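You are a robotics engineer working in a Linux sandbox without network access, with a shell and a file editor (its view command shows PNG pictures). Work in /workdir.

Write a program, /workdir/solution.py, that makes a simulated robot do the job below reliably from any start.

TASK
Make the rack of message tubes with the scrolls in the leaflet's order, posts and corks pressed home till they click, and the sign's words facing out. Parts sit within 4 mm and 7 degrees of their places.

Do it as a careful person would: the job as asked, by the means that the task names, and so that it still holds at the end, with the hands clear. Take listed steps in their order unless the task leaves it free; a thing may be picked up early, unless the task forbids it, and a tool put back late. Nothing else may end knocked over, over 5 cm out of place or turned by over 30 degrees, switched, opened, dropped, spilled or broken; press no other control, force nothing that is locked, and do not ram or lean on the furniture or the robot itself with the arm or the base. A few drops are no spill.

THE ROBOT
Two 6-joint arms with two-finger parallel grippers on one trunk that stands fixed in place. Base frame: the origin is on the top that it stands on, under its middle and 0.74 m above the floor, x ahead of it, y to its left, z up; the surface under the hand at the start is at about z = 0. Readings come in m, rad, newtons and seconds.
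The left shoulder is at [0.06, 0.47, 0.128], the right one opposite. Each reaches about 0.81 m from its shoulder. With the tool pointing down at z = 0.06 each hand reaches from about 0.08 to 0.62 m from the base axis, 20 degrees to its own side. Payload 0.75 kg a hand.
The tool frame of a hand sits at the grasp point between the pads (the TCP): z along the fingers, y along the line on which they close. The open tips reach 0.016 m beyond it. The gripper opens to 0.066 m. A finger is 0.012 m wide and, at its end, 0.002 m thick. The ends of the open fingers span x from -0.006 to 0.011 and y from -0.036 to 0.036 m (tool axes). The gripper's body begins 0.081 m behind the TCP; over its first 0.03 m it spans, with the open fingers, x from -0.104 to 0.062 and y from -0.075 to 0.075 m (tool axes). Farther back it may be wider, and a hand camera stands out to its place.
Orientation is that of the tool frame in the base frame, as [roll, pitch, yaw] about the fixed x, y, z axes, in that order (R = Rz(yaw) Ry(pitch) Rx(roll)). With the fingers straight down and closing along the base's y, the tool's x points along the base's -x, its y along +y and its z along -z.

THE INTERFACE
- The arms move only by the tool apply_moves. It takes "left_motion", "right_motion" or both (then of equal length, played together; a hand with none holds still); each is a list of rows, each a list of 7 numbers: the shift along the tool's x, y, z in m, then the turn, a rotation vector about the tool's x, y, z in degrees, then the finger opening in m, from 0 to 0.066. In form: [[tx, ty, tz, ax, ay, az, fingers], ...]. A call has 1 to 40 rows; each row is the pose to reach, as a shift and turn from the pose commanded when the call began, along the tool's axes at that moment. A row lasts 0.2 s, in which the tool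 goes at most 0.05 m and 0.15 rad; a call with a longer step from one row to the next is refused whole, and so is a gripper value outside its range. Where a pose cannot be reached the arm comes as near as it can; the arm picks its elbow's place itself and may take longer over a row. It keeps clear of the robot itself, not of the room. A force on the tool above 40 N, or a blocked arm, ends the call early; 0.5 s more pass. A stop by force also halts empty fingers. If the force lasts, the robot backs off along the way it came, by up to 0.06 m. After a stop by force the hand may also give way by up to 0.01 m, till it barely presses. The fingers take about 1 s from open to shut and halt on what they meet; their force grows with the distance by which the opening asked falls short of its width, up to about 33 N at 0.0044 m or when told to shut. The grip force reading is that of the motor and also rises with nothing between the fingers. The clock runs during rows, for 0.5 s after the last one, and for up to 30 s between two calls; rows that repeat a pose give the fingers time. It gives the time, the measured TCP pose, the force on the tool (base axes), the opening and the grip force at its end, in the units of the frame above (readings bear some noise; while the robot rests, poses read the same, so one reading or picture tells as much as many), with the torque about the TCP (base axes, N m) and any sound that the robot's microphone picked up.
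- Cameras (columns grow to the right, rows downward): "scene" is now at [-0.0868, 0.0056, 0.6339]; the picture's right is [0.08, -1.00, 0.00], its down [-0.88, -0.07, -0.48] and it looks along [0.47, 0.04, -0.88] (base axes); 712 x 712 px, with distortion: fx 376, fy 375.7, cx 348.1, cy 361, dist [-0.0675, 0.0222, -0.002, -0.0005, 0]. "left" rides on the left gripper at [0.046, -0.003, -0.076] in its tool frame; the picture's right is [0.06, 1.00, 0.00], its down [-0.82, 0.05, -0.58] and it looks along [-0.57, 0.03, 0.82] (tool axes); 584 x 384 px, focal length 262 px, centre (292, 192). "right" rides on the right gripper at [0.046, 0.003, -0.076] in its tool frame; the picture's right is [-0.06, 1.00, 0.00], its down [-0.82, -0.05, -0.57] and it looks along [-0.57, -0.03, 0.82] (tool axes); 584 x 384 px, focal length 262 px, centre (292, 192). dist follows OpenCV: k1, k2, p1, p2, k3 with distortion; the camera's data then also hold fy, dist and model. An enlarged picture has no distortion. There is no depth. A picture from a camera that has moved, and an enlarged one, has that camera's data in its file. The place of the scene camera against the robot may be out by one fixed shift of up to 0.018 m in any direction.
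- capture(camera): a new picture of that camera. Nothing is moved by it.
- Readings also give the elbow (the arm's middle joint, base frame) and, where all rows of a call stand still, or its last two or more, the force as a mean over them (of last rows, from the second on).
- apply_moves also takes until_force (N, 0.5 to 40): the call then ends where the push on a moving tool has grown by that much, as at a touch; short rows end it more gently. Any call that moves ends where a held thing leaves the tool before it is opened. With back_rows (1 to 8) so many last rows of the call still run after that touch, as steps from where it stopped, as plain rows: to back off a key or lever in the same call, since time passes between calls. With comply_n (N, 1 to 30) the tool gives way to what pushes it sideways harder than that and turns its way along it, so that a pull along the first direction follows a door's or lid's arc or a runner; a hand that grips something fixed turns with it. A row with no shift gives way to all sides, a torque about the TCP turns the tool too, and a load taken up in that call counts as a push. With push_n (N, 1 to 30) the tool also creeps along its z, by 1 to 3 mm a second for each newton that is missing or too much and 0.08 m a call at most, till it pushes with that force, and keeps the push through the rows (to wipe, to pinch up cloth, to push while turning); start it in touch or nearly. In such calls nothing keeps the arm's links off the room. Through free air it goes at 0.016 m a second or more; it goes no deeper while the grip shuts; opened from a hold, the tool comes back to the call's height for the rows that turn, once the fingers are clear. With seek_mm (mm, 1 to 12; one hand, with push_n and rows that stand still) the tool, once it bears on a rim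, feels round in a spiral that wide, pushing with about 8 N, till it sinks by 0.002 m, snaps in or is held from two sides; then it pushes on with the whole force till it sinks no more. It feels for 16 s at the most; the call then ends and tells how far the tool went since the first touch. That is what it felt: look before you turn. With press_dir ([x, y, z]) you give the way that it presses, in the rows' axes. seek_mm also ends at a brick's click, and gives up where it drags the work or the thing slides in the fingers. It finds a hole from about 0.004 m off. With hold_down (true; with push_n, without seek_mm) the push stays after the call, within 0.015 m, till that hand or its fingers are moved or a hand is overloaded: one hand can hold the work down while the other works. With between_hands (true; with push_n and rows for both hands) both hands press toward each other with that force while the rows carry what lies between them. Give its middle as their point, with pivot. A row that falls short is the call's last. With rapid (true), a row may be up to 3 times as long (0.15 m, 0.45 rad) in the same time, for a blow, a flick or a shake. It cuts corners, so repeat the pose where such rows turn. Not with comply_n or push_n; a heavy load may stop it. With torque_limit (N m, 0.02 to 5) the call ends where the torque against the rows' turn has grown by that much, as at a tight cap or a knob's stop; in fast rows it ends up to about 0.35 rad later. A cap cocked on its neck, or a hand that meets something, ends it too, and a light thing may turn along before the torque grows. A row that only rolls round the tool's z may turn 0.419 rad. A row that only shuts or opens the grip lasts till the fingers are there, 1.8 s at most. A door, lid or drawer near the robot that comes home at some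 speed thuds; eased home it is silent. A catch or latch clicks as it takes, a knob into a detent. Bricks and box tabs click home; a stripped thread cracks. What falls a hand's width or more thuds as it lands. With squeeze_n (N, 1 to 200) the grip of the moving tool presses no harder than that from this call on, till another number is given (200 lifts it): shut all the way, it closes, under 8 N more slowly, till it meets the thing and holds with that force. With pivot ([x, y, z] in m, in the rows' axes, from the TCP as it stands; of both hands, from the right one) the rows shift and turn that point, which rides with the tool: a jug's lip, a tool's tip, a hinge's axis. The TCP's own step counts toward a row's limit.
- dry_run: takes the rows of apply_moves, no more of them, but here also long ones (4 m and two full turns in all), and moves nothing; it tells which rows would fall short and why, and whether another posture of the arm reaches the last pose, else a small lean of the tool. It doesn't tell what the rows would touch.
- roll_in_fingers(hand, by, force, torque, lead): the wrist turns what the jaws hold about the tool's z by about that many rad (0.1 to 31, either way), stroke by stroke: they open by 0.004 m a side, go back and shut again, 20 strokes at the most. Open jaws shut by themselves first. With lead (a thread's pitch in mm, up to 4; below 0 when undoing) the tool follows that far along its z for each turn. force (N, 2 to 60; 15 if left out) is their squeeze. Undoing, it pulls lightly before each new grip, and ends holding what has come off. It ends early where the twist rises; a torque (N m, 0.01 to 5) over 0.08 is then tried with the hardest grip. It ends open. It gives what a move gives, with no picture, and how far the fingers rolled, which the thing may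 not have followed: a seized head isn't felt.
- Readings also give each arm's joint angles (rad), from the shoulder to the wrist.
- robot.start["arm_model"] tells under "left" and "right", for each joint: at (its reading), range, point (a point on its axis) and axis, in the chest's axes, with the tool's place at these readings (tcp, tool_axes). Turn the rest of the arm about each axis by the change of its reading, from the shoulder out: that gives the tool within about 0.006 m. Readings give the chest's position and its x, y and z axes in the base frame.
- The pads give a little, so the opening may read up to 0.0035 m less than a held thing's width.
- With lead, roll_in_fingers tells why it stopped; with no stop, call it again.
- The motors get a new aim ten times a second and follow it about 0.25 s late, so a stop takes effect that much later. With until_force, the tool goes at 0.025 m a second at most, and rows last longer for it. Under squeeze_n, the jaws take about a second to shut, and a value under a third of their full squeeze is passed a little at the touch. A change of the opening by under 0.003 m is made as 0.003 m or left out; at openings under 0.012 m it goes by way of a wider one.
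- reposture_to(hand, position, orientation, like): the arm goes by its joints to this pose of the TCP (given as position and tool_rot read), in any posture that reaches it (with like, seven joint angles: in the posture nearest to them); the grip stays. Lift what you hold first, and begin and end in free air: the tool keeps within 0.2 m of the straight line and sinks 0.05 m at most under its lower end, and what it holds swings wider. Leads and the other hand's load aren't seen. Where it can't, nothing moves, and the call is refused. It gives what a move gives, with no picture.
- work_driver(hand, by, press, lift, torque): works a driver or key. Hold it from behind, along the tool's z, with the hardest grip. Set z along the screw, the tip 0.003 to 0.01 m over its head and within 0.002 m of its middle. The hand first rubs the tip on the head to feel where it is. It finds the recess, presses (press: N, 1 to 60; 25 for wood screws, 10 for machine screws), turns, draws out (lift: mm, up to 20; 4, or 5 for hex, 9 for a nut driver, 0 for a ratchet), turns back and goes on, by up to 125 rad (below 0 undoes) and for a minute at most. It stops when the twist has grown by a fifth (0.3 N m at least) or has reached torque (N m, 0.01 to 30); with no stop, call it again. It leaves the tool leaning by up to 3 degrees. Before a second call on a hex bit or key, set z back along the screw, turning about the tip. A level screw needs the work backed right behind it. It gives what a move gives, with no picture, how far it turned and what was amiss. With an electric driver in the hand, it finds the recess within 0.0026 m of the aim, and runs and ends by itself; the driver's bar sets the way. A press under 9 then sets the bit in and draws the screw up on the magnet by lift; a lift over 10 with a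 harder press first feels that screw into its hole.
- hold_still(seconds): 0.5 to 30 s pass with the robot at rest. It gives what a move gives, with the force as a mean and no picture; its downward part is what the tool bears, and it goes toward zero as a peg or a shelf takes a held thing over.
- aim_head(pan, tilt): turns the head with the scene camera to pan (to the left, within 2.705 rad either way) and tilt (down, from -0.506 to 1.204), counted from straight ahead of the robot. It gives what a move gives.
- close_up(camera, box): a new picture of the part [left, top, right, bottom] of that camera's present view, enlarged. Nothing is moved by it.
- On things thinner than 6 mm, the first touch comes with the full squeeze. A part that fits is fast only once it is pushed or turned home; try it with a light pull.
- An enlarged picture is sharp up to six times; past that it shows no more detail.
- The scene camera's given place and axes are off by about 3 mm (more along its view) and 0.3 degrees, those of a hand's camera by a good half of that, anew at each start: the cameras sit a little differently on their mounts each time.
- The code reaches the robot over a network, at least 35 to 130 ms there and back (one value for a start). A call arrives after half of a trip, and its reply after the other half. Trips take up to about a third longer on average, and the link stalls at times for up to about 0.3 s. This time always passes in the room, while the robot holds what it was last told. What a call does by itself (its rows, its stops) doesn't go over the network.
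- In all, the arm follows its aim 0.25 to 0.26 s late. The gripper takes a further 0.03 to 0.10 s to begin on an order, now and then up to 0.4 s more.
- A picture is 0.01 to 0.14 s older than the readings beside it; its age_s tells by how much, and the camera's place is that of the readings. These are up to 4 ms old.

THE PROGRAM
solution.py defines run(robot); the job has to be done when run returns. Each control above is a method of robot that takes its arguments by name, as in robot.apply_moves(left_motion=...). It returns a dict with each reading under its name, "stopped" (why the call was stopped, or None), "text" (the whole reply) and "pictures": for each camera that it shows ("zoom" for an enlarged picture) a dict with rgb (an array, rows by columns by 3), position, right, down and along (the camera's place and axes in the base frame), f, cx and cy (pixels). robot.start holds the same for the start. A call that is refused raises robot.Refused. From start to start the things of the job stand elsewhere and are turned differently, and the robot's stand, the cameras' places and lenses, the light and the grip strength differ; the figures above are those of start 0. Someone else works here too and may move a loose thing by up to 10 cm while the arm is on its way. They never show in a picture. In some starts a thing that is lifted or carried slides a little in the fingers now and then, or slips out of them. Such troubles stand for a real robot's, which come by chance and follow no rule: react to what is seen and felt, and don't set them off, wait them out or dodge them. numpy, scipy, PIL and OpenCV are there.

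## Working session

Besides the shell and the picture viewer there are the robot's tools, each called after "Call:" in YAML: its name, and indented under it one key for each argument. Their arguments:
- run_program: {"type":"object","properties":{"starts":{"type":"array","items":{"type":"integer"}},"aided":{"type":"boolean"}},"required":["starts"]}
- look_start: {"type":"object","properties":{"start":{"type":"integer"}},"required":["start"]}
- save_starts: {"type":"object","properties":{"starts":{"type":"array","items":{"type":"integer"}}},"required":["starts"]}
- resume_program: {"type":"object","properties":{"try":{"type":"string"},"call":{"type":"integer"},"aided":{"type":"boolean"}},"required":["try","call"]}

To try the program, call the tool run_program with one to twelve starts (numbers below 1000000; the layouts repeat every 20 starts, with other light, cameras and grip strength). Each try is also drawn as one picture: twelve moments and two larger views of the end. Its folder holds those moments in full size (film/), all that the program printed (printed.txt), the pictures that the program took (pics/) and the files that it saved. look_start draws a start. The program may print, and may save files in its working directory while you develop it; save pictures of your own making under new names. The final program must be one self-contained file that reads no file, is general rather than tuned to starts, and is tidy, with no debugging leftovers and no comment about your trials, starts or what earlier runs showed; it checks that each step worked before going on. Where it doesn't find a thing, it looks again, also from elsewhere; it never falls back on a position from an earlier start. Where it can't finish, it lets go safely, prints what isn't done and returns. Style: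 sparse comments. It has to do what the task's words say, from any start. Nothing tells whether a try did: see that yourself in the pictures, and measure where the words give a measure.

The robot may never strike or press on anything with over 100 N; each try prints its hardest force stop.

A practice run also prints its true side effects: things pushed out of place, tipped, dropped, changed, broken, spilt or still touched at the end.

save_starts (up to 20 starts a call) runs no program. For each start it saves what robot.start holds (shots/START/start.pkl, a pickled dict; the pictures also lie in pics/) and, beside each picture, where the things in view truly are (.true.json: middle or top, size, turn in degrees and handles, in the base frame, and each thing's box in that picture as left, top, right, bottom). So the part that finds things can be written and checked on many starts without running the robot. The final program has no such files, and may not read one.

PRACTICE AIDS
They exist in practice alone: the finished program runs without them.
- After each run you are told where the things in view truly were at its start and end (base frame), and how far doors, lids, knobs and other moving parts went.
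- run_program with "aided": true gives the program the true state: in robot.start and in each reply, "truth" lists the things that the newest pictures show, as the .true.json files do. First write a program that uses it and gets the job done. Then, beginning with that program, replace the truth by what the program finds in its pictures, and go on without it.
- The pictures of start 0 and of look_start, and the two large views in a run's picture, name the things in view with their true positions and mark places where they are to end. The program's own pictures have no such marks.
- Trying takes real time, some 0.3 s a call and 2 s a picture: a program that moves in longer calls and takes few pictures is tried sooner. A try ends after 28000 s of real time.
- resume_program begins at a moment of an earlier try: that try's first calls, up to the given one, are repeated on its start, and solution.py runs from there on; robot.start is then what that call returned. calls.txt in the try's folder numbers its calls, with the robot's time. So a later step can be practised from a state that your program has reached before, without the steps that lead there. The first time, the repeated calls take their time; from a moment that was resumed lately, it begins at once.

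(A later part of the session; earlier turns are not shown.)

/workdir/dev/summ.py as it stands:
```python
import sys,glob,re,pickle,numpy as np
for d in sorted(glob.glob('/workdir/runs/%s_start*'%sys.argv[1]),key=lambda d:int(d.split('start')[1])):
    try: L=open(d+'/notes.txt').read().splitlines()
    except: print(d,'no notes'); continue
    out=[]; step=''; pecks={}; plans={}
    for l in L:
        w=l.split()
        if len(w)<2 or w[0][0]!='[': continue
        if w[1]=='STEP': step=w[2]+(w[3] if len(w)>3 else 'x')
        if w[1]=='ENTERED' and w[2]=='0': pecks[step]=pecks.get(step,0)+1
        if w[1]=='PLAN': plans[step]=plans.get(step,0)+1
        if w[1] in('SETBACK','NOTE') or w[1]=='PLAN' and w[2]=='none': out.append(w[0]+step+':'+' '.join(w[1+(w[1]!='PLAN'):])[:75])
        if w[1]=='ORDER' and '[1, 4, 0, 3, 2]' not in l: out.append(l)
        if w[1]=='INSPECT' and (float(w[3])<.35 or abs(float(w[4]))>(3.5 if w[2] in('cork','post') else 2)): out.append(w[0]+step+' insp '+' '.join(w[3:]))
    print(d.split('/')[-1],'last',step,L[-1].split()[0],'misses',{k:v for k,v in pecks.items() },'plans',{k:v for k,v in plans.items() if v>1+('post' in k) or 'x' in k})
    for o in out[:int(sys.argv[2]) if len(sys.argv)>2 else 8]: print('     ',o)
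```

```bash
cd /workdir && cat src/h_hands.py src/i_job.py | head -c 29500
```

```text
# ---------------------------------------------------------------- handling

SQUEEZE = {'post': 200, 'tube': 22, 'cork': 200, 'scroll': 10, 'plate': 200, 'sign': 22}


def rise(site, arm):
    """Lifts the hand straight up till it clears the parts."""
    hover = site.space(arm.held).hover(arm.pose, lowest(arm.held) if arm.held else 1.0)
    steps = lifted(arm.pose, np.linspace(0.01, hover[2, 3] - arm.pose[2, 3], 12))
    within = arm.joints_for(steps)[:, 2] > 0.4
    arm.line(steps[max(within.sum() - 1, 0)])


def come_over(site, arm, tool):
    low = lowest(arm.held, tool @ arm.held.seat) if arm.held else 1.0
    joints = arm.joints_for(site.space(arm.held).hover(tool, low))
    site.travel(arm, joints + lead(joints, -0.5 * SHOULDER))


def tool_for(site, arm, thing, pose, hold, care=1.0):
    cost, tools = site.space(thing).rate([arm], thing, pose, hold[None], care)
    if not np.isfinite(cost).all():
        raise NoRoom('no room for the %s hand with the %s' % (arm.side, thing.kind))
    return tools[0, 0]


def alike(kind, pose, near):
    """Of the poses that look like this one, the one turned most like the near one."""
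    R = near[:3, :3].T @ pose[:3, :3]
    spin = np.arctan2(R[0, 1] - R[1, 0], R[0, 0] + R[1, 1])
    return pose @ frame(R=turn(2, spin if kind in ROUND else np.pi * round(spin / np.pi)))


def see_hold(site, arm, *also):
    """Measures how the thing sits in the fingers, as it may have slid; gives the views."""
    thing = arm.held
    views = site.watch(thing, *also)
    open_views = [views[0].unmasked()] + views[1:]
    pads = arm.pose @ frame([PAD_X, 0, GRIP_POINT[thing.kind][1]])
    best = refit(thing, open_views, [], prior_about(thing, pads, [0.001, 0.0015, 0.001], [0.01, 0.015, 0.01]), 0.004)
    firm = pose = thing.pose
    for pitch in (0, -0.4, 0.4, -0.8, 0.8):
        thing.pose = pads @ frame(R=turn(1, pitch)) @ inv(pads) @ firm
        slid = refit(thing, open_views, [], prior_about(thing, pads, [0.005, 0.001, 0.005], [0.015, 0.15, 0.015]), 0.012)
        if slid > best + (0.1 if pitch else 0.06):
            best, pose = slid, thing.pose
        if best > 0.5:
            break
    thing.pose = pose
    return views


def see_thing(site, arm, thing):
    """A close look at a thing that is to be gripped; it may turn out to rest in another way."""
    views = site.watch(thing) if thing.kind in ROUND and not thing.bearer else [arm.look(site.things)]
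    if thing.bearer:
        prior = prior_about(thing, thing.pose, [0.002, 0.002, 0.001], [0.06, 0.06, 0.01])
        borne_out = refit(thing, views, site.things, prior, 0.007)
    else:
        borne_out = refit_ends(thing, views[:1], site.things, rest_prior(thing), 0.007)
    if len(views) > 1 and borne_out < (0.45 if thing.kind == 'tube' else 0.6):
        others = [t for t in site.things if t is not thing]
        for rival in find(views, thing.kind, 1, thing.middle[:2] + [[-0.025], [0.025]], others, thing.hue):
            if rival.edge > max(0.45, support(thing, views, others) + 0.08):
                thing.pose, borne_out = rival.pose, rival.edge
    if borne_out < 0.35:
        if thing.bearer is not site.base:
            site.forget(thing)
        raise Setback('the %s is not where it was' % thing.kind)


def pick(site, arm, thing, hold):
    """Takes hold of the thing, unless a close look calls for another plan."""
    about = np.array([PAD_X, 0, GRIP_POINT[thing.kind][1]])
    tool = tool_for(site, arm, thing, thing.pose, hold)
    top, expected = carry(thing.pose, thing.corners())[:, 2].max(), thing.pose
    arm.opening = OPENING[thing.kind]
    come_over(site, arm, tool)
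    arm.line(lifted(tool, top + 0.035 - tool[2, 3]))
    see_thing(site, arm, thing)
    if expected[:3, 2] @ thing.pose[:3, 2] < 0.9 or norm(expected[:3, 3] - thing.at()) > 0.015:
        raise NoRoom('the %s lies otherwise than it seemed' % thing.kind)
    tool = tool_for(site, arm, thing, thing.pose, hold)
    arm.line(lifted(tool, top + 0.024 - tool[2, 3]))
    arm.line(lifted(tool, 0.002), 0.008)
    if arm.sink(tool, about) > 0.003:
        raise Setback('the fingers met something above the %s' % thing.kind)
    arm.grip(0, squeeze_n=SQUEEZE[thing.kind])
    if not -0.0045 < arm.width - 2 * thing.radius < 0.002:
        raise Setback('the fingers missed the %s' % thing.kind)
    arm.held = thing
    thing.rest_on(arm, tool @ hold)
    grip = thing.seat @ frame([0, 0, GRIP_POINT[thing.kind][0]])
    pitch = Rotation.from_matrix(grip[:3, :3] @ hold[:3, :3].T).as_rotvec()[1]
    thing.seat = frame(grip[:3, 3] * [1, 0, 1], turn(1, pitch) @ hold[:3, :3]) @ frame([0, 0, -GRIP_POINT[thing.kind][0]])


def bring(site, arm, pose, gap, care=1.0, also=()):
    """Carries the held thing to the gap above the pose; gives two views of it there."""
    thing = arm.held
    tool = tool_for(site, arm, thing, pose, thing.seat, care)
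    if norm(arm.error(tool, thing.seat[:3, 3]) * [1, 1, 0, 0.05, 0.05, 0.05]) > 0.012:
        if lowest(thing) < site.space(thing).clear - 0.01:
            rise(site, arm)
        come_over(site, arm, tool)
    elif lowest(thing) < lowest(thing, pose) + gap - 0.008:
        arm.line(lifted(arm.pose, lowest(thing, pose) + gap - lowest(thing)))
    arm.line(lifted(tool, gap))
    return see_hold(site, arm, *also)


def holding(arm, pose):
    """The tool pose, near the present one, that has the held thing at the pose."""
    return alike(arm.held.kind, pose, arm.held.pose) @ inv(arm.held.seat)


def let_go(site, arm, bearer, pose):
    thing, arm.held = arm.held, None
    thing.rest_on(bearer, pose)
    arm.relax()
    arm.grip(OPENING[thing.kind])
    rise(site, arm)


def put_down(site, arm, pose):
    thing = arm.held
    bring(site, arm, pose, 0.022)
    tool, about = holding(arm, pose), thing.seat[:3, 3]
    arm.line(lifted(tool, 0.003), 0.008)
    arm.sink(lifted(tool, -0.004), about, 2.0)
    let_go(site, arm, None, frame([*(thing.at()[:2] - pose[:2, 3]), 0]) @ pose)


def move(site, things, goal, care=1.0, regrip=False):
    """Gets one of the things into a hand that can take it to the goal, putting it down on the way where needed.

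    With no goal it is stood at a free spot. Gives the hand, or None where there is no way.
    """
    for _ in range(8):
        _, thing, arm, hold, pose = plan(site, things, goal, care, regrip and things[0].bearer in site.arms)
        if thing is None:
            return None
        try:
            if not arm.held:
                pick(site, arm, thing, hold)
                rise(site, arm)
            things, regrip = [thing], False
            if pose is not goal:
                put_down(site, arm, pose)
            if pose is goal or goal is None and thing.standing:
                return arm
        except NoRoom:
            rise(site, arm)
    return None


def fetch(site, kind, hue, goal, care):
    """Gets such a part into a hand, after taking away its neighbours if they hem it in."""
    for _ in range(3):
        things = ([arm.held for arm in site.arms if arm.held]
                  or [t for t in site.loose(kind, hue) if norm(t.middle[:2] - goal[:2, 3]) < 0.025] or site.loose(kind, hue))
        if not things:
            raise Setback('no %s is to be seen' % kind)
        if things[0].kind != kind:
            set_aside(site, things[0].bearer)
            continue
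        arm = move(site, things, goal, care, site.attempt > 1)
        if arm:
            return arm
        if kind == 'scroll' and not things[0].bearer:
            things[0].pose = things[0].pose @ FLIPS[kind]
        near = [t for t in site.things if t.kind in ROUND and not t.bearer and t is not things[0]]
        near = sorted((norm(t.middle - things[0].middle), i, t) for i, t in enumerate(near))
        if not things[0].bearer:
            any(move(site, [t], None) for distance, _, t in near if distance < 0.1)
    raise Setback("the %s can't be gripped as it is needed" % kind)


def set_aside(site, arm):
    """Puts what the hand holds on a free spot, turned as it is."""
    thing = arm.held
    for spot, _ in site.space(thing).spots(12):
        try:
            return put_down(site, arm, frame(spot - [*thing.middle[:2], lowest(thing)]) @ thing.pose)
        except NoRoom:
            continue
    raise Setback('there is no place to put the %s down' % thing.kind)


# ---------------------------------------------------------------- the steps

SCROLL_DEPTH, SIGN_LEAN = 0.042, 9 * DEG
# How much it matters that the hand is upright.
CARE = {'post': 5, 'plate': 3, 'tube': 2, 'scroll': 1, 'cork': 5, 'sign': 3}


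def approach(site, kind, y):
    """The last pose in which such a part is held."""
    if kind == 'scroll':
        return lifted(site.place('tube', y), 0.085 - SCROLL_DEPTH)
    if kind == 'sign':
        return lifted(site.place('sign'), SLOT_DEPTH) @ frame(R=turn(1, -SIGN_LEAN))
    return site.place(kind, y)


def see_rack(site, views):
    base = site.base
    base.pose = levelled(base.pose, MAT_TOP)
    if (refit(base, views, site.things, weights([0.003, 0.003, 0.0004], [0.002, 0.002, 0.015]), 0.005) < 0.45
            and refit(base, views, site.things, weights([0.01, 0.01, 0.0004], [0.002, 0.002, 0.06]), 0.016) < 0.3):
        raise Setback('the base is not where it was')


def see_tube(site, views, y):
    """The pose of the mouth of the tube in that pocket; tubes lean a little."""
    tube = site.mounted('tube', y)
    tube.pose = site.place('tube', y)
    pivot = tube.pose @ frame([0, 0, 0.027])
    refit(tube, views, site.things, prior_about(tube, pivot, [0.0008, 0.0008, 0.0006], [0.025, 0.025, 0.01]), 0.004)
    return tube.pose @ frame([0, 0, tube.length])


def offer(site, arm, pose, gap):
    """Holds the part over its place, and measures both it and the rack."""
    views = bring(site, arm, pose, gap, CARE[arm.held.kind], [site.base])
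    see_rack(site, views)
    return views


def spiral(spread, looks, pecks):
    """For each look, the shifts at which to feel for an opening."""
    k = np.arange(looks * pecks)
    return (spread * np.sqrt(k) * [np.cos(2.4 * k), np.sin(2.4 * k)]).T.reshape(looks, pecks, 2)


def enter(arm, mouth, depth, shifts, run_up=1.0):
    """Pecks about the pose at which the held thing meets its opening, till it goes in by that depth."""
    foot = arm.held.seat
    mouth = alike(arm.held.kind, mouth, arm.held.pose)
    bias = np.zeros(6)
    # Pecks that stop short of the opening show where the joints come to rest.
    for gain in (0.7, 0.4) if run_up else ():
        arm.peck(lifted(nudged(mouth, -bias), 0.004) @ inv(foot), run_up)
        bias += gain * offset(arm.held.pose, mouth) * [1, 1, 0, 0, 0, 1]
    for k, shift in enumerate(np.pad(shifts, ((0, 0), (0, 4)))):
        arm.peck(lifted(nudged(mouth, shift - bias), -0.003) @ inv(foot), run_up)
        short = arm.sink(lifted(mouth, -depth) @ inv(foot), foot[:3, 3], 3.0)
        if short < 0.0015:
            return True
        if short > depth + 0.005:
            break
        bias += 0.25 * (offset(arm.held.pose, mouth) - shift) * [1, 1, 0, 0, 0, 1]
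    return False


def press(arm, about, track, forces, floor=0.0):
    """Pushes down ever harder, till the part clicks or the point that pushes has slipped under the floor."""
    for force in forces:
        if arm.robot.clicked or (arm.pose @ np.r_[about, 1])[2] < floor:
            break
        try:
            arm.bear(force, about, track)
        except Setback:
            if arm.lost:
                raise


def tamp(site, thing, y):
    """Presses on the part's top with shut fingers."""
    pokes = pokes_for(thing.kind)
    cost, tools = site.space(thing).rate(site.arms, thing, thing.pose, pokes, 8)
    if not np.isfinite(cost).any():
        raise Setback('no room to press the %s' % thing.kind)
    a, h = np.unravel_index(cost.argmin(), cost.shape)
    arm, tool, tip = site.arms[a], tools[a, h], carry(pokes[h], thing.length * UP[None])[0]
    arm.opening = OPENING[thing.kind]
    come_over(site, arm, tool)
    arm.line(lifted(tool, 0.02))
    before = thing.at(z=thing.length)
    see_thing(site, arm, thing)
    tool = frame(thing.at(z=thing.length) - before) @ tool
    arm.grip(0.001)
    arm.peck(lifted(tool, 0.001))
    arm.sink(lifted(tool, -0.010), tip, 2.0)
    if abs(arm.error(tool, tip)[2]) < 0.008:
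        press(arm, tip, arm.pose, (8, 13, 16, 19, 22, 26), site.place(thing.kind, y)[2, 3] + thing.length - 0.005)
    arm.relax()
    rise(site, arm)
    arm.grip(OPENING[thing.kind])


def snap_in(site, arm, mouth, shifts, forces):
    """Sets a post or cork on its opening and presses on it; false where it didn't find the opening."""
    site.robot.heard = ''
    try:
        if enter(arm, mouth, 0.006, shifts):
            press(arm, arm.held.seat[:3, 3], holding(arm, mouth), forces)
        elif not site.robot.clicked:
            return False
    except Setback:
        if not site.robot.clicked:
            raise
    let_go(site, arm, site.base, mouth @ frame([0, 0, -0.007]))
    return True


def mount_post(site, arm, y):
    for shifts in spiral(0.0004, 7, 2):
        offer(site, arm, site.place('post', y), 0.028)
        if snap_in(site, arm, lifted(site.place('post', y), 0.010), shifts, (4, 9, 14, 17)):
            return
    raise Setback("the post didn't go over its stud")


def mount_plate(site, arm, y):
    for shifts in spiral(0.0003, 5, 5):
        offer(site, arm, site.place('plate'), 0.022)
        if enter(arm, lifted(site.place('plate'), 0.010), 0.009, shifts):
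            return let_go(site, arm, site.base, site.place('plate'))
    raise Setback("the plate didn't go over the pins")


def mount_tube(site, arm, y):
    through = SEAT_HEIGHT['plate'] + 0.006 - TUBE_SEAT
    for shifts in spiral(0.0005, 5, 2):
        offer(site, arm, site.place('tube', y), through + 0.016)
        if enter(arm, lifted(site.place('tube', y), through), 0.006, shifts):
            arm.line(holding(arm, lifted(site.place('tube', y), POCKET_DEPTH + 0.008)), 0.008)
            return seat_tube(site, arm, y)
    raise Setback("the tube didn't go through the plate")


def seat_tube(site, arm, y):
    """Finds the pocket for a tube that is through the plate. It is not drawn back, as it might take the plate along."""
    for shifts in spiral(0.0008, 4, 2):
        if enter(arm, lifted(site.place('tube', y), POCKET_DEPTH), POCKET_DEPTH - 0.001, shifts, run_up=0):
            break
        arm.relax()
        see_rack(site, see_hold(site, arm, site.base))
    arm.sink(lifted(arm.pose, -0.006), np.zeros(3), 2.0)
    let_go(site, arm, site.base, site.place('tube', y))


def mount_scroll(site, arm, y):
    for shifts in spiral(0.0007, 5, 2):
        mouth = see_tube(site, offer(site, arm, approach(site, 'scroll', y), SCROLL_DEPTH + 0.025), y)
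        if enter(arm, mouth, 0.006, shifts):
            deep = holding(arm, mouth @ frame([0, 0, -SCROLL_DEPTH]))
            arm.line(deep, 0.008)
            if abs(arm.error(deep, np.zeros(3))[2]) < 0.006:
                return let_go(site, arm, site.base, site.place('scroll', y))
    raise Setback("the scroll didn't go into its tube")


def mount_cork(site, arm, y):
    for shifts in spiral(0.0004, 5, 3):
        mouth = see_tube(site, offer(site, arm, site.place('cork', y), 0.035), y)
        if snap_in(site, arm, mouth, shifts, (4, 7)):
            return
    raise Setback("the cork didn't go into its tube")


def mount_sign(site, arm, y):
    """The hand fits beside the plate only if it leans, so the sign goes in aslant and is then righted."""
    for shifts in spiral(0.0003, 5, 4):
        offer(site, arm, approach(site, 'sign', y), 0.018)
        if enter(arm, approach(site, 'sign', y), 0.004, shifts, run_up=0.5):
            return seat_sign(site, arm)
    raise Setback("the sign didn't go into its slot")


def seat_sign(site, arm):
    """One end may have caught on the slot's rim; sliding the sign lengthwise lets it drop."""
    sign, place = arm.held, site.place('sign')
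    for slide in (0, 0.0025, -0.0025, 0.004, -0.004):
        arm.line(holding(arm, place @ frame([0, slide, 0.001], turn(1, -0.5 * SIGN_LEAN))), 0.002)
        arm.sink(lifted(arm.pose, -0.006), sign.seat[:3, 3], 3.0)
        if sign.at()[2] < place[2, 3] + 0.0014:
            break
    let_go(site, arm, site.base, place)


MOUNT = {'post': mount_post, 'plate': mount_plate, 'tube': mount_tube, 'scroll': mount_scroll, 'cork': mount_cork,
         'sign': mount_sign}


def inspect(site, part, y):
    """Whether the part is to be seen at its place, and by how much it stands proud there."""
    views = site.watch(part, site.base)
    see_rack(site, views)
    part.pose = place = site.place(part.kind, y)

    def colour(kind, *axes):
        return views[-1].sample(likeness(views[-1], kind), views[-1].project(carry(place, lattice(*axes))))

    if part.kind == 'sign':
        face = colour('sign', [-0.0025], [-0.036, 0.036], np.arange(-0.01, 0.045, 0.0005)).reshape(2, -1).sum(1) * 0.0005
        proud = max(0, face.mean() - (part.length - SLOT_DEPTH + 0.001))
        part.pose = lifted(place, proud)
        return face.min() > 0.012, proud
    play = 0.003 if part.kind == 'scroll' else 0.001
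    there = refit(part, views, site.things, prior_about(part, place, [play, play, 0.005], [0.05, 0.05, 0.01]), 0.008) > 0.42
    if part.kind == 'cork' and views[-1].sees(part.at(z=part.length)):
        there = colour('wood', *[[-0.005, 0, 0.005]] * 2, [part.length + 0.002]).mean() > 0.25
    return there, part.at()[2] - place[2, 3]


def install(site, kind, y, hue=None):
    """Mounts a part, and works on it till it is seen to be seated or heard to click."""
    for round_ in range(4):
        if not site.mounted(kind, y):
            MOUNT[kind](site, fetch(site, kind, hue, approach(site, kind, y), CARE[kind]), y)
        part, snaps = site.mounted(kind, y), kind in ('post', 'cork')
        if snaps and site.robot.clicked:
            break
        there, proud = inspect(site, part, y)
        if not there:
            withdraw(site)
            there, proud = inspect(site, part, y)
        if not there:
            site.forget(part)
            raise Setback('the %s has left its place' % kind)
        if proud > (0.007 if snaps else 0.004):
            part.rest_on(None, part.pose)
            _, found, arm, hold, _ = plan(site, [part], site.place(kind, y))
            if kind == 'tube' and found:
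                pick(site, arm, part, hold)
                seat_tube(site, arm, y)
        elif not snaps:
            break
        elif round_ < 3:
            tamp(site, part, y)
        elif abs(proud) < 0.0015:
            print('no click was heard, but the %s looks seated' % kind)
            break
    else:
        raise Setback("the %s isn't seated" % kind)
    part.pose = site.place(kind, y)
    if kind in ('post', 'plate'):
        site.base.riders.append(part)


def clear_behind(site):
    """Brings forward the parts that the finished rack would put out of reach."""
    for arm in site.arms:
        if arm.held:
            move(site, [arm.held], None) or set_aside(site, arm)
    for thing in site.loose('tube') + site.loose('cork'):
        others = site.loose('tube') + site.loose('cork')
        if site.space(*others, ahead=True).rate(site.arms, thing, thing.pose, holds_for(thing.kind))[0].min() > 3:
            move(site, [thing], None)


def withdraw(site):
    """Takes the hands out of the work, with what they still hold."""
    for arm in site.arms:
        if not arm.parked:
            arm.relax(6)
            if arm.lost:
                site.forget(arm.held)
                arm.held = None
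            if not arm.held and arm.opening < arm.width:
                arm.grip(min(WIDE_OPEN, arm.width + 0.008))
            rise(site, arm)
            site.park(arm)
            arm.reset()


def persist(site, action, *arguments):
    """Tries the action till it works, looking at everything anew after each setback."""
    for site.attempt in range(5):
        try:
            if site.attempt:
                withdraw(site)
                site.survey()
            return action(site, *arguments)
        except Setback as why:
            print('setback:', why)
    raise Trouble('too many setbacks')


def steps(site):
    yield Site.survey,
    yield from ((install, 'post', y) for y in STUDS)
    yield clear_behind,
    yield install, 'plate', 0.0
    yield from ((install, 'tube', y) for y in POCKETS[::-1])
    yield from ((install, 'scroll', y, hue) for y, hue in zip(POCKETS, site.hues))
    yield from ((install, 'cork', y) for y in POCKETS)
    yield install, 'sign', 0.0


def retire(site):
    """Leaves the hands empty and clear of the work."""
    for _ in range(3):
        try:
            withdraw(site)
            for arm in site.arms:
                if arm.held:
                    set_aside(site, arm)
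                    site.park(arm)
            return
        except Setback as why:
            print('setback:', why)


def run(robot):
    site = Site(robot)
    try:
        site.orient()
        for step in steps(site):
            persist(site, *step)
    except (Trouble, Setback) as why:
        print('not done:', why)
    retire(site)
```

```bash
cd /workdir && cat src/h_hands.py src/i_job.py | tail -c +29501; cat src/e_arm.py
```

```text
# ---------------------------------------------------------------- the arms

UPPER_ARM, FOREARM, HAND, CRANK = 0.30594, 0.300, 0.1998, 0.1974
JOINT_LOW = np.array([-2.9, -1.7, 0.55, -1.35, 0.25, -2.9])
JOINT_HIGH = np.array([2.9, 1.15, 2.95, 1.35, 2.1, 2.9])
JOINT_STIFFNESS = np.array([43, 265, 227, 10, 37, 10.4])
# By how much a joint trails its aim: from friction, and for each metre of the hand's lever.
JOINT_FRICTION = np.array([3.7, 9.5, 6.1, 2.5, 4.9, 5.6]) * 1e-3
JOINT_SAG = np.array([0, 47, 22, 140, 48, 0]) * 1e-3
SHOULDER = np.eye(6)[1]
RUN_UP = np.array([7, 0, 0, 12, 0, 12]) * 1e-3
FINGER_TIP, WIDE_OPEN = 0.016, 0.066
GRIPPER_BODY = np.vstack([
    lattice(np.linspace(-0.032, 0.032, 5), np.linspace(-0.075, 0.075, 11), [-0.078]),
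    lattice([-0.032, 0.032], np.linspace(-0.075, 0.075, 7), [-0.105]),
    lattice([0.046, 0.062], [-0.015, 0, 0.015], [-0.078, -0.100]),
    lattice(np.linspace(-0.104, -0.050, 4), [-0.024, 0, 0.024], [-0.088]),
    lattice([-0.115], [-0.024, 0, 0.024], [-0.110, -0.135]),
    lattice([-0.04, 0, 0.04], [-0.04, 0, 0.04], [-0.14, -0.18, -0.22])])
# Spread of the errors in the joint readings, the shoulder's place, and the camera's place and turn.
CALIBRATION_PRIOR = weights([0.015] * 3, [0.05] * 3, [0.008] * 3, [0.002] * 3, [0.005] * 3)
VIEW_NOISE = inv(weights([0.0002] * 3, [0.0007] * 3))


def forward(q):
    waist = turn(2, q[..., 0])
    R = waist @ turn(1, q[..., 1] + q[..., 2])
    wrist = (waist @ turn(1, q[..., 1] + CRANK))[..., 2] * UPPER_ARM + R[..., 2] * FOREARM
    R = R @ turn(2, q[..., 3]) @ turn(1, q[..., 4]) @ turn(2, q[..., 5])
    return frame(wrist + R[..., 2] * HAND, R)


def inverse(T):
    w = T[..., :3, 3] - T[..., :3, 2] * HAND
    waist, out = np.arctan2(w[..., 1], w[..., 0]), norm(w[..., :2], axis=-1)
    bend = np.arccos(np.clip(((w ** 2).sum(-1) - UPPER_ARM ** 2 - FOREARM ** 2) / (2 * UPPER_ARM * FOREARM), -1, 1))
    upper = np.arctan2(out, w[..., 2]) - np.arctan2(FOREARM * np.sin(bend), UPPER_ARM + FOREARM * np.cos(bend))
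    R = np.swapaxes(turn(2, waist) @ turn(1, upper + bend), -1, -2) @ T[..., :3, :3]
    return np.stack([waist, upper - CRANK, bend + CRANK, np.arctan2(R[..., 1, 2], R[..., 0, 2]),
                     np.arccos(np.clip(R[..., 2, 2], -1, 1)), np.arctan2(R[..., 2, 1], -R[..., 2, 0])], -1)


def jacobian(q, about):
    return offset(forward(q + np.eye(6) * 1e-5) @ frame(about), forward(q) @ frame(about)).T / 1e-5


def lead(q, ways):
    """How far the aim runs ahead of joints that move the given ways (-1 to 1)."""
    sag = -JOINT_SAG * jacobian(q, [0, 0, -0.12])[2]
    return ways * (JOINT_FRICTION + 0.4 * abs(sag)) - sag


def pointing(azimuth, tilt=0.0, roll=0.0):
    return turn(2, azimuth) @ turn(1, np.pi - tilt) @ turn(2, roll)


def finger_points(opening, side):
    points = []
    for back in (0, 0.004, 0.009, 0.015, 0.022, 0.030, 0.040, 0.052, 0.066, 0.078):
        k = min(back / 0.066, 1)
        xs = np.linspace(-0.004 - 0.025 * k, 0.010 + 0.018 * k, 3 + int(3 * k))
        points.append(lattice(xs, side * (opening / 2 + np.array([0, 0.002 + 0.024 * k])), [FINGER_TIP - back]))
    return np.vstack(points)


def gripper_points(opening):
    """Points on the gripper's skin, and the room that each should keep."""
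    points = np.vstack([finger_points(opening, -1), finger_points(opening, 1), GRIPPER_BODY])
    return points, np.clip((FINGER_TIP - points[:, 2]) * 0.06, 0, 0.012)


class Link:
    """The robot's controls; keeps what the microphone picks up."""

    def __init__(self, robot):
        self.robot, self.start, self.heard = robot, robot.start, ''

    def __call__(self, control, **arguments):
        try:
            reply = getattr(self.robot, control)(**arguments)
        except self.robot.Refused as why:
            raise Setback(str(why))
        self.heard += str(reply.get('heard') or '')
        return reply

    @property
    def clicked(self):
        return 'snap' in self.heard


class Arm:
    def __init__(self, robot, side):
        self.robot, self.side, self.sign = robot, side, 1 if side == 'left' else -1
        self.stand = frame([0.06, 0.47 * self.sign, 0.128])
        self.origin = np.eye(4)
        self.errors, self.covariance, self.views = np.zeros(15), inv(CALIBRATION_PRIOR), []
        self.opening, self.held = WIDE_OPEN, None
        self.read(robot.start)
        self.aim = self.joints
        self.mount = inv(self.stand @ forward(self.joints)) @ stated_pose(robot.start['pictures'][side])
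        self.rest = inverse(frame([0.19, -0.02 * self.sign, 0.172], pointing(0)))

    def read(self, reply):
        R = Rotation.from_euler('xyz', reply[self.side + '_tool_rot']).as_matrix()
        self.joints = inverse(inv(self.stand) @ frame(reply[self.side + '_position'], R))
        self.width = reply[self.side + '_gripper_width']

    def tool(self, q, errors=None):
        errors = self.errors if errors is None else errors
        return frame(errors[6:9]) @ self.origin @ self.stand @ forward(q + errors[:6])

    def camera(self, q, errors):
        return self.tool(q, errors) @ frame(errors[9:12]) @ self.mount @ frame(R=rot(errors[12:]))

    def joints_for(self, T):
        return inverse(inv(frame(self.errors[6:9]) @ self.origin @ self.stand) @ T) - self.errors[:6]

    @property
    def pose(self):
        return self.tool(self.joints)

    @property
    def shoulder(self):
        return (self.origin @ self.stand)[:3, 3]

    @property
    def lost(self):
        """Whether the fingers have shut on nothing where they held a thing."""
        return self.held is not None and self.width < 1.1 * self.held.radius

    @property
    def parked(self):
        return self.aim is self.rest

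    def off_wall(self, q):
        """Whether the elbow keeps off the wall at the table's right end."""
        return (self.side == 'left') | (np.sin(q[..., 0]) * np.sin(q[..., 1]) > -0.18)

    def reaches(self, q):
        return ((q > JOINT_LOW) & (q < JOINT_HIGH)).all(-1) & self.off_wall(q)

    def reset(self):
        """Goes to the resting pose, after which the commanded pose is known."""
        T = self.stand @ forward(self.rest)
        self.read(self.robot('reposture_to', hand=self.side, position=T[:3, 3].tolist(),
                             orientation=Rotation.from_matrix(T[:3, :3]).as_euler('xyz').tolist()))
        self.aim = self.rest

    def play(self, aims, **options):
        """One row for each set of joints."""
        for first in range(0, len(aims), 40):
            chunk = np.array(aims[first:first + 40])
            steps = offset(inv(forward(self.aim)) @ forward(chunk), np.eye(4))
            rows = np.c_[steps[:, :3], steps[:, 3:] / DEG, np.full(len(chunk), self.opening)]
            reply = self.robot('apply_moves', **{self.side + '_motion': rows.tolist()}, **options)
            self.read(reply)
            self.aim = self.joints if reply['stopped'] else chunk[-1]
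            if reply['stopped']:
                raise Setback(reply['stopped'])

    def sweep(self, vias, step=0.035):
        """Moves the aim through the sets of joints, in rows no longer than the step."""
        aims, last = [], self.aim
        for q in vias:
            poses = forward(np.linspace(last, q, 9))
            travel = offset(poses[1:], poses[:-1])
            n = 8 * max(norm(travel[:, :3], axis=1).max() / step, norm(travel[:, 3:], axis=1).max() / 0.13)
            aims += list(np.linspace(last, q, int(n) + 2)[1:])
            last = q
        self.play(aims)

    def follow(self, path, step):
        """Takes the joints along the path, with the aim leading each by its slack."""
        aims, ways = [], np.zeros(6)
        for a, b in zip(path, path[1:]):
            before, ways = ways, np.clip(ways + (b - a) / 0.004, -1, 1)
            aims += [a + lead(a, ways)] * (not aims or bool(abs(ways - before).max() > 0.7)) + [b + lead(b, ways)]
        self.sweep(aims, step)

    def line(self, goal, step=0.012):
        change = offset(goal, self.pose)
        n = int(max(norm(change[:3]) / step, norm(change[3:]) / 0.08)) + 1
        path = self.joints_for(nudged(self.pose, np.outer(np.arange(n + 1) / n, change)))
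        if abs(np.diff(path, axis=0)).max() > 0.5:
            raise Setback('the %s arm has no straight way there' % self.side)
        self.follow(path, 2 * step)

    def peck(self, goal, run_up=1.0):
        """Rises and comes down on the goal. Joints stick in small steps, so the idle ones take a run-up."""
        top, half, near, end = self.joints_for(lifted(goal, np.array([0.011, 0.007, 0.0035, 0])))
        start = top - np.where(end < top, -1, 1) * RUN_UP * run_up
        up = self.joints_for(lifted(self.pose, max(0.001, goal[2, 3] + 0.010 - self.pose[2, 3])))
        self.follow([self.joints, up, start, half, half, near, end], 0.03)

    def error(self, goal, about):
        return offset(goal @ frame(about), self.pose @ frame(about))

    def motion(self, about):
        """How a point of the tool shifts and turns with each joint."""
        return np.kron(np.eye(2), self.origin[:3, :3]) @ jacobian(self.joints + self.errors[:6], about)

    @property
    def push(self):
        """The downward force that the shoulder has beyond its friction."""
        beyond = (self.aim - self.joints - lead(self.joints, 1))[1]
        return beyond * JOINT_STIFFNESS[1] / norm(forward(self.joints)[:2, 3])

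    def sink(self, goal, about, force=4.0):
        """Lowers the tool by the shoulder; gives how far above the goal it was held up."""
        for _ in range(25):
            left = -self.error(goal, about)[2]
            if left < 0.0006 or self.push > force:
                break
            slack = max(0, (self.joints + lead(self.joints, 0.8) - self.aim)[1])
            self.play([self.aim + SHOULDER * (slack - min(0.8 * left + 0.0002, 0.004) / self.motion(about)[2, 1])])
        return left

    def bear(self, force, about, track):
        """Has a point of the tool push down with that force, on the upright through the track pose."""
        q = self.joints_for(lifted(track, -self.error(track, about)[2]))
        self.sweep([q + lead(q, SHOULDER) - force * self.motion(about)[2] / JOINT_STIFFNESS], 0.008)

    def relax(self, rows=1):
        """Stops pushing."""
        self.play([self.joints + lead(self.joints, 0.3 * SHOULDER)] * rows)

    def grip(self, opening, **options):
        self.opening = opening
        self.play([self.aim], **options)

    def mask(self, view, body=False):
        parts = [finger_points(self.width + 0.002, side) for side in (-1, 1)] + [GRIPPER_BODY] * body
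        clear = np.ones_like(view.free)
        for points in parts:
            view.blot(clear, carry(self.pose, points))
        view.free = view.free * cv2.erode(clear, np.ones((7, 7)))

    def look(self, things, wide=False):
        """A picture by the hand's camera; where it shows the mat well, it also refines the calibration."""
        picture = self.robot('capture', camera=self.side)['pictures'][self.side]
        q = self.joints = inverse(inv(self.stand) @ stated_pose(picture) @ inv(self.mount))
        view = View(picture, self.camera(q, self.errors))
        self.mask(view)
        J = np.stack([offset(self.camera(q, self.errors + e * 1e-5), view.pose) for e in np.eye(15)], 1) / 1e-5
        spread = J @ self.covariance @ J.T + 9 * VIEW_NOISE
        if np.trace(spread[3:, 3:]) > 0.012 ** 2:
            view.match_mat(spread, things)
            wide = True
        info = view.locate(spread + wide * inv(weights([0.004] * 3, [0.008] * 3)), things, (12, 6, 3) * wide)
        view.located = info is not None
        if view.located:
            self.views.append((q, view.pose, np.linalg.cholesky(inv(inv(info + np.eye(6)) + VIEW_NOISE))))
            self.calibrate()
        view.pose = self.camera(q, self.errors)
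        return view

    def calibrate(self):
        q, seen, root = (np.array(a) for a in zip(*self.views))

        def misfit(errors):
            return np.einsum('ni,nij->nj', offset(self.camera(q, errors), seen), root).ravel()

        for scale in (300.0, 20.0, 4.0):
            self.errors, info = solve(misfit, CALIBRATION_PRIOR / scale ** 2, scale, self.errors, 2)
        self.covariance = inv(info * scale ** 2 + CALIBRATION_PRIOR)
```

```bash
cd /workdir && export OMP_NUM_THREADS=1 OPENBLAS_NUM_THREADS=1 && python3 dev/summ.py 021 | cut -c1-220 | head -80; cat dev/devtail.py | head -120; cat dev/x6.py
```

```text
021_start12 last 20sign [758] misses {'2post': 1} plans {'1post': 3, '3x': 6, '18cork': 2, '19cork': 4}
      [45]1post:no room for the left hand with the post
      [137]3x:PLAN none tube
      [145]3x:the fingers missed the cork
      [183]3x:PLAN none tube
      [187]3x:no room for the right hand with the cork
      [192]3x:the cork is not where it was
      [221]3x:PLAN none cork
      [656]19cork:PLAN none cork
021_start13 last 1post [403] misses {'1post': 10} plans {'1post': 8}
      [114]1post insp 0 0.702
      [114]1post:the post has left its place
      [242]1post:the post didn't go over its stud
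      [287]1post:the fingers met something above the post
      [355]1post insp 0 0.102
      [355]1post:the post has left its place
      [401]1post:the fingers met something above the post
021_start14 last 15cork [826] misses {'1post': 1, '15cork': 20} plans {'2post': 5, '15cork': 8}
      [117]2post:the post lies otherwise than it seemed
      [123]2post:the post lies otherwise than it seemed
      [460]15cork insp 0 1.37
      [460]15cork:the cork has left its place
      [544]15cork:the cork didn't go into its tube
      [628]15cork:the cork didn't go into its tube
      [720]15cork:the cork didn't go into its tube
      [813]15cork:the cork didn't go into its tube
021_start15 last 1post [459] misses {'1post': 8} plans {'1post': 13}
      [45]1post:the post lies otherwise than it seemed
      [50]1post:the post lies otherwise than it seemed
      [55]1post:the post lies otherwise than it seemed
      [60]1post:the post lies otherwise than it seemed
      [65]1post:the post lies otherwise than it seemed
      [70]1post:the post lies otherwise than it seemed
      [155]1post insp 0 -2.08
      [155]1post:the post has left its place


import sys,os,time,pickle,traceback,functools; sys.path.insert(0,'/workdir/dev')
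import logwrap
np.set_printoptions(precision=1,suppress=True,linewidth=200)
QUIET=[]; IMG={}; ROBOT=None; LOG=[]; SITE=None
def calls(): return len(ROBOT.log)-1 if isinstance(ROBOT,logwrap.Rec) else ROBOT.i
def note(*a):
    t='[%d] '%calls()+' '.join('%.3g'%x if isinstance(x,(float,np.floating)) else str(x) for x in a)
    if isinstance(ROBOT,logwrap.Rec): open('notes.txt','a').write(t+'\n')
    else: LOG.append(t)
def picture(view,things,col=(255,0,0)):
    img=IMG.get(id(view.rgb),(0,None))[1]
    for t in things: img=logwrap.draw(view,placed(t.pose,visible_edges(view,t,SITE.things if SITE and t.bearer not in SITE.arms else [])[0]),col,img=img)
    if len(IMG)>6: IMG.pop(next(iter(IMG)))
    IMG[id(view.rgb)]=view.rgb,img; d='' if isinstance(ROBOT,logwrap.Rec) else '/workdir/v/'
    cv2.imwrite(d+'o%04d%s.jpg'%(calls(),'s'*(view.rgb.shape[1]!=584)),(view.rgb if img is None else img)[:,:,::-1],[1,92])
def wrap(robot):
    global ROBOT
    ROBOT=robot if isinstance(robot,logwrap.Replay) else logwrap.Rec(robot); return ROBOT
def hook(owner,name):
    def deco(f):
        old=owner[name] if isinstance(owner,dict) else getattr(owner,name)
        new=lambda *a,**k: f(old,*a,**k)
        if isinstance(owner,dict): owner[name]=new
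        else: setattr(owner,name,new)
    return deco
G=globals()
@hook(G,'refit')
def _(old,thing,views,others,prior,reach):
    c=frame([0,0,thing.length/2]); b=thing.pose@c; r=old(thing,views,others,prior,reach)
    note('  fit',thing.kind,'r%d'%(reach*1e3),offset(thing.pose@c,b)*1e3,r,'' if getattr(views[0],'located',1) else 'unlocated')
    for v in views:
        if reach<.01 and not QUIET: picture(v,[thing],(255,255,0) if thing.bearer in SITE.arms else (255,0,0))
    return r
@hook(Arm,'peck')
def _(old,s,goal,*a):
    old(s,goal,*a); note('  peck',-s.error(goal,s.held.seat[:3,3] if s.held else np.zeros(3))*1e3,'push %.1f'%s.push)
@hook(G,'enter')
def _(old,arm,*a,**k):
    note('ENTER',arm.held.kind,arm.side,'tilt',tilt(arm.pose)); r=old(arm,*a,**k); note('ENTERED',int(r)); return r
@hook(G,'let_go')
def _(old,site,arm,b,pose):
    note('LETGO',arm.held.kind,(arm.held.at()-pose[:3,3])*1e3); old(site,arm,b,pose)
@hook(Arm,'sink')
def _(old,s,goal,about,*a):
    n=calls(); r=old(s,goal,about,*a); note('  sink',calls()-n,-s.error(goal,about)*1e3,'push %.1f'%s.push,s.robot.heard); return r
@hook(Arm,'bear')
def _(old,s,f,about,*a):
    old(s,f,about,*a); note('   bear',f,-s.error(a[0],about)*1e3,'F',ROBOT.log[-1][2][s.side+'_ft_force'] if isinstance(ROBOT,logwrap.Rec) else '',s.robot.heard)
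@hook(Arm,'grip')
def _(old,s,*a,**k):
    old(s,*a,**k); note('  grip',a[0]*1e3,s.width*1e3)
def tilt(T): return round(np.arccos(-T[2,2])/DEG)
@hook(G,'plan')
def _(old,site,things,goal,*a,**k):
    t=time.process_time(); r=old(site,things,goal,*a,**k)
    if r[1]: note('PLAN',r[1].kind,'cost',r[0],r[2].side,'from',r[1].middle*1e3,'up %.1f'%r[1].pose[2,2],'pitch',round(np.arctan2(-r[3][0,2],-r[3][2,2])/DEG),'goal' if r[4] is goal else (r[4][:3,3]*1e3,round(r[4][2,2])),'cpu %.1f'%(time.process_time()-t))
    else: note('PLAN none',things[0].kind)
    return r
@hook(Site,'survey')
def _(old,s,*a):
    QUIET.append(1)
    try: r=old(s,*a)
    finally: QUIET.pop()
    note('SURVEY',' '.join('%s%s:%.2f'%(t.kind[0],(t.middle*1e3).round().astype(int),t.score) for t in s.things if t.kind in ROUND and not t.bearer and hasattr(t,'score'))); picture(s.scene,s.things); return r
@hook(Site,'in_order')
def _(old,s,h):
    r=old(s,h); note('ORDER',[[tuple(x) for x in h].index(x) for x in r],np.array(r).ravel()*100); return r
@hook(G,'withdraw')
def _(old,s):
    note('RECOVER'); return old(s)
@hook(G,'inspect')
def _(old,s,part,y):
    r=old(s,part,y); note('INSPECT',part.kind,int(r[0]),r[1]*1e3); return r
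@hook(G,'refit_ends')
def _(old,t,*a):
    z=t.pose[:3,2].copy(); s=t.surety; r=old(t,*a)
    if t.surety!=s: note('ENDS',t.kind,'up %.1f'%t.pose[2,2],s,t.surety,'FLIPPED'*int(z@t.pose[:3,2]<0))
    return r
@hook(Site,'__init__')
def _(old,s,*a):
    global SITE; SITE=s; old(s,*a)
@hook(Setback,'__init__')
def _(old,s,*a):
    old(s,*a); note('SETBACK',*a)
def dump(site,k):
    L=site.robot; keep=L.robot,L.start,getattr(site,'scene',None); L.robot=L.start=site.scene=None
    try: open('state%02d_%d.pkl'%(k,calls()),'wb').write(logwrap.dumps(site,G))
    finally:
        L.robot,L.start,site.scene=keep
STEP=[0]
@hook(G,'persist')
def _(old,site,action,*a):
    if isinstance(ROBOT,logwrap.Rec): dump(site,STEP[0]); ROBOT.save()
    note('STEP',STEP[0],*a[:2]); STEP[0]+=1
    return old(site,action,*a)
@hook(G,'run')
def _(old,robot):
    global SITE
    robot=wrap(robot)
    try:
        if os.path.exists('/workdir/dev/resume.txt') and robot.start['t']>1:
            f=[l for l in open('/workdir/dev/resume.txt').read().split() if abs(pickle.load(open(os.path.dirname(l)+'/log.pkl','rb'))[int(l[:-4].split('_')[-1])][2]['t']-robot.start['t'])<.2][0]
            site=SITE=logwrap.loads(open(f,'rb').read(),G); site.robot.robot=robot; STEP[0]=int(os.path.basename(f)[5:7])
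            for step in list(steps(site))[STEP[0]:]: persist(site,*step)
            retire(site)
        else: old(robot)
    except Trouble as e: print('not done',e)
    finally: robot.save()
import sys; sys.path.insert(0,'/workdir/dev')
exec(open('/workdir/solution.py').read())
G['picture']=lambda *a,**k:None
out=[]
@hook(View,'miscount')
def _(old,s,t):
    r=old(s,t)
    if r.any(): out.append('ALIAS%s'%(r[:2]*100))
    return r
@hook(Arm,'look')
def _(old,s,*a,**k):
    b=s.errors; v=old(s,*a,**k); d=offset(v.pose,s.camera(s.joints,b))
    out.append('%s%.0f'%(s.side[0],norm(d[:3])*1e3) if v.located else 'x'); return v
for d in sys.argv[1:]:
    out.clear(); ROBOT=logwrap.Replay(d,41); site=Site(ROBOT); site.orient()
    try:
        for a in site.arms: site.tour(a)
    except logwrap.Done: pass
    print(d[5:],' '.join(out),'| res',[round(float(np.sqrt(np.mean([(offset(a.camera(q,a.errors),T)@R)**2 for q,T,R in a.views]))),1) for a in site.arms],'cam',[round(norm(a.errors[9:12])*1e3,1) for a in site.arms])
```

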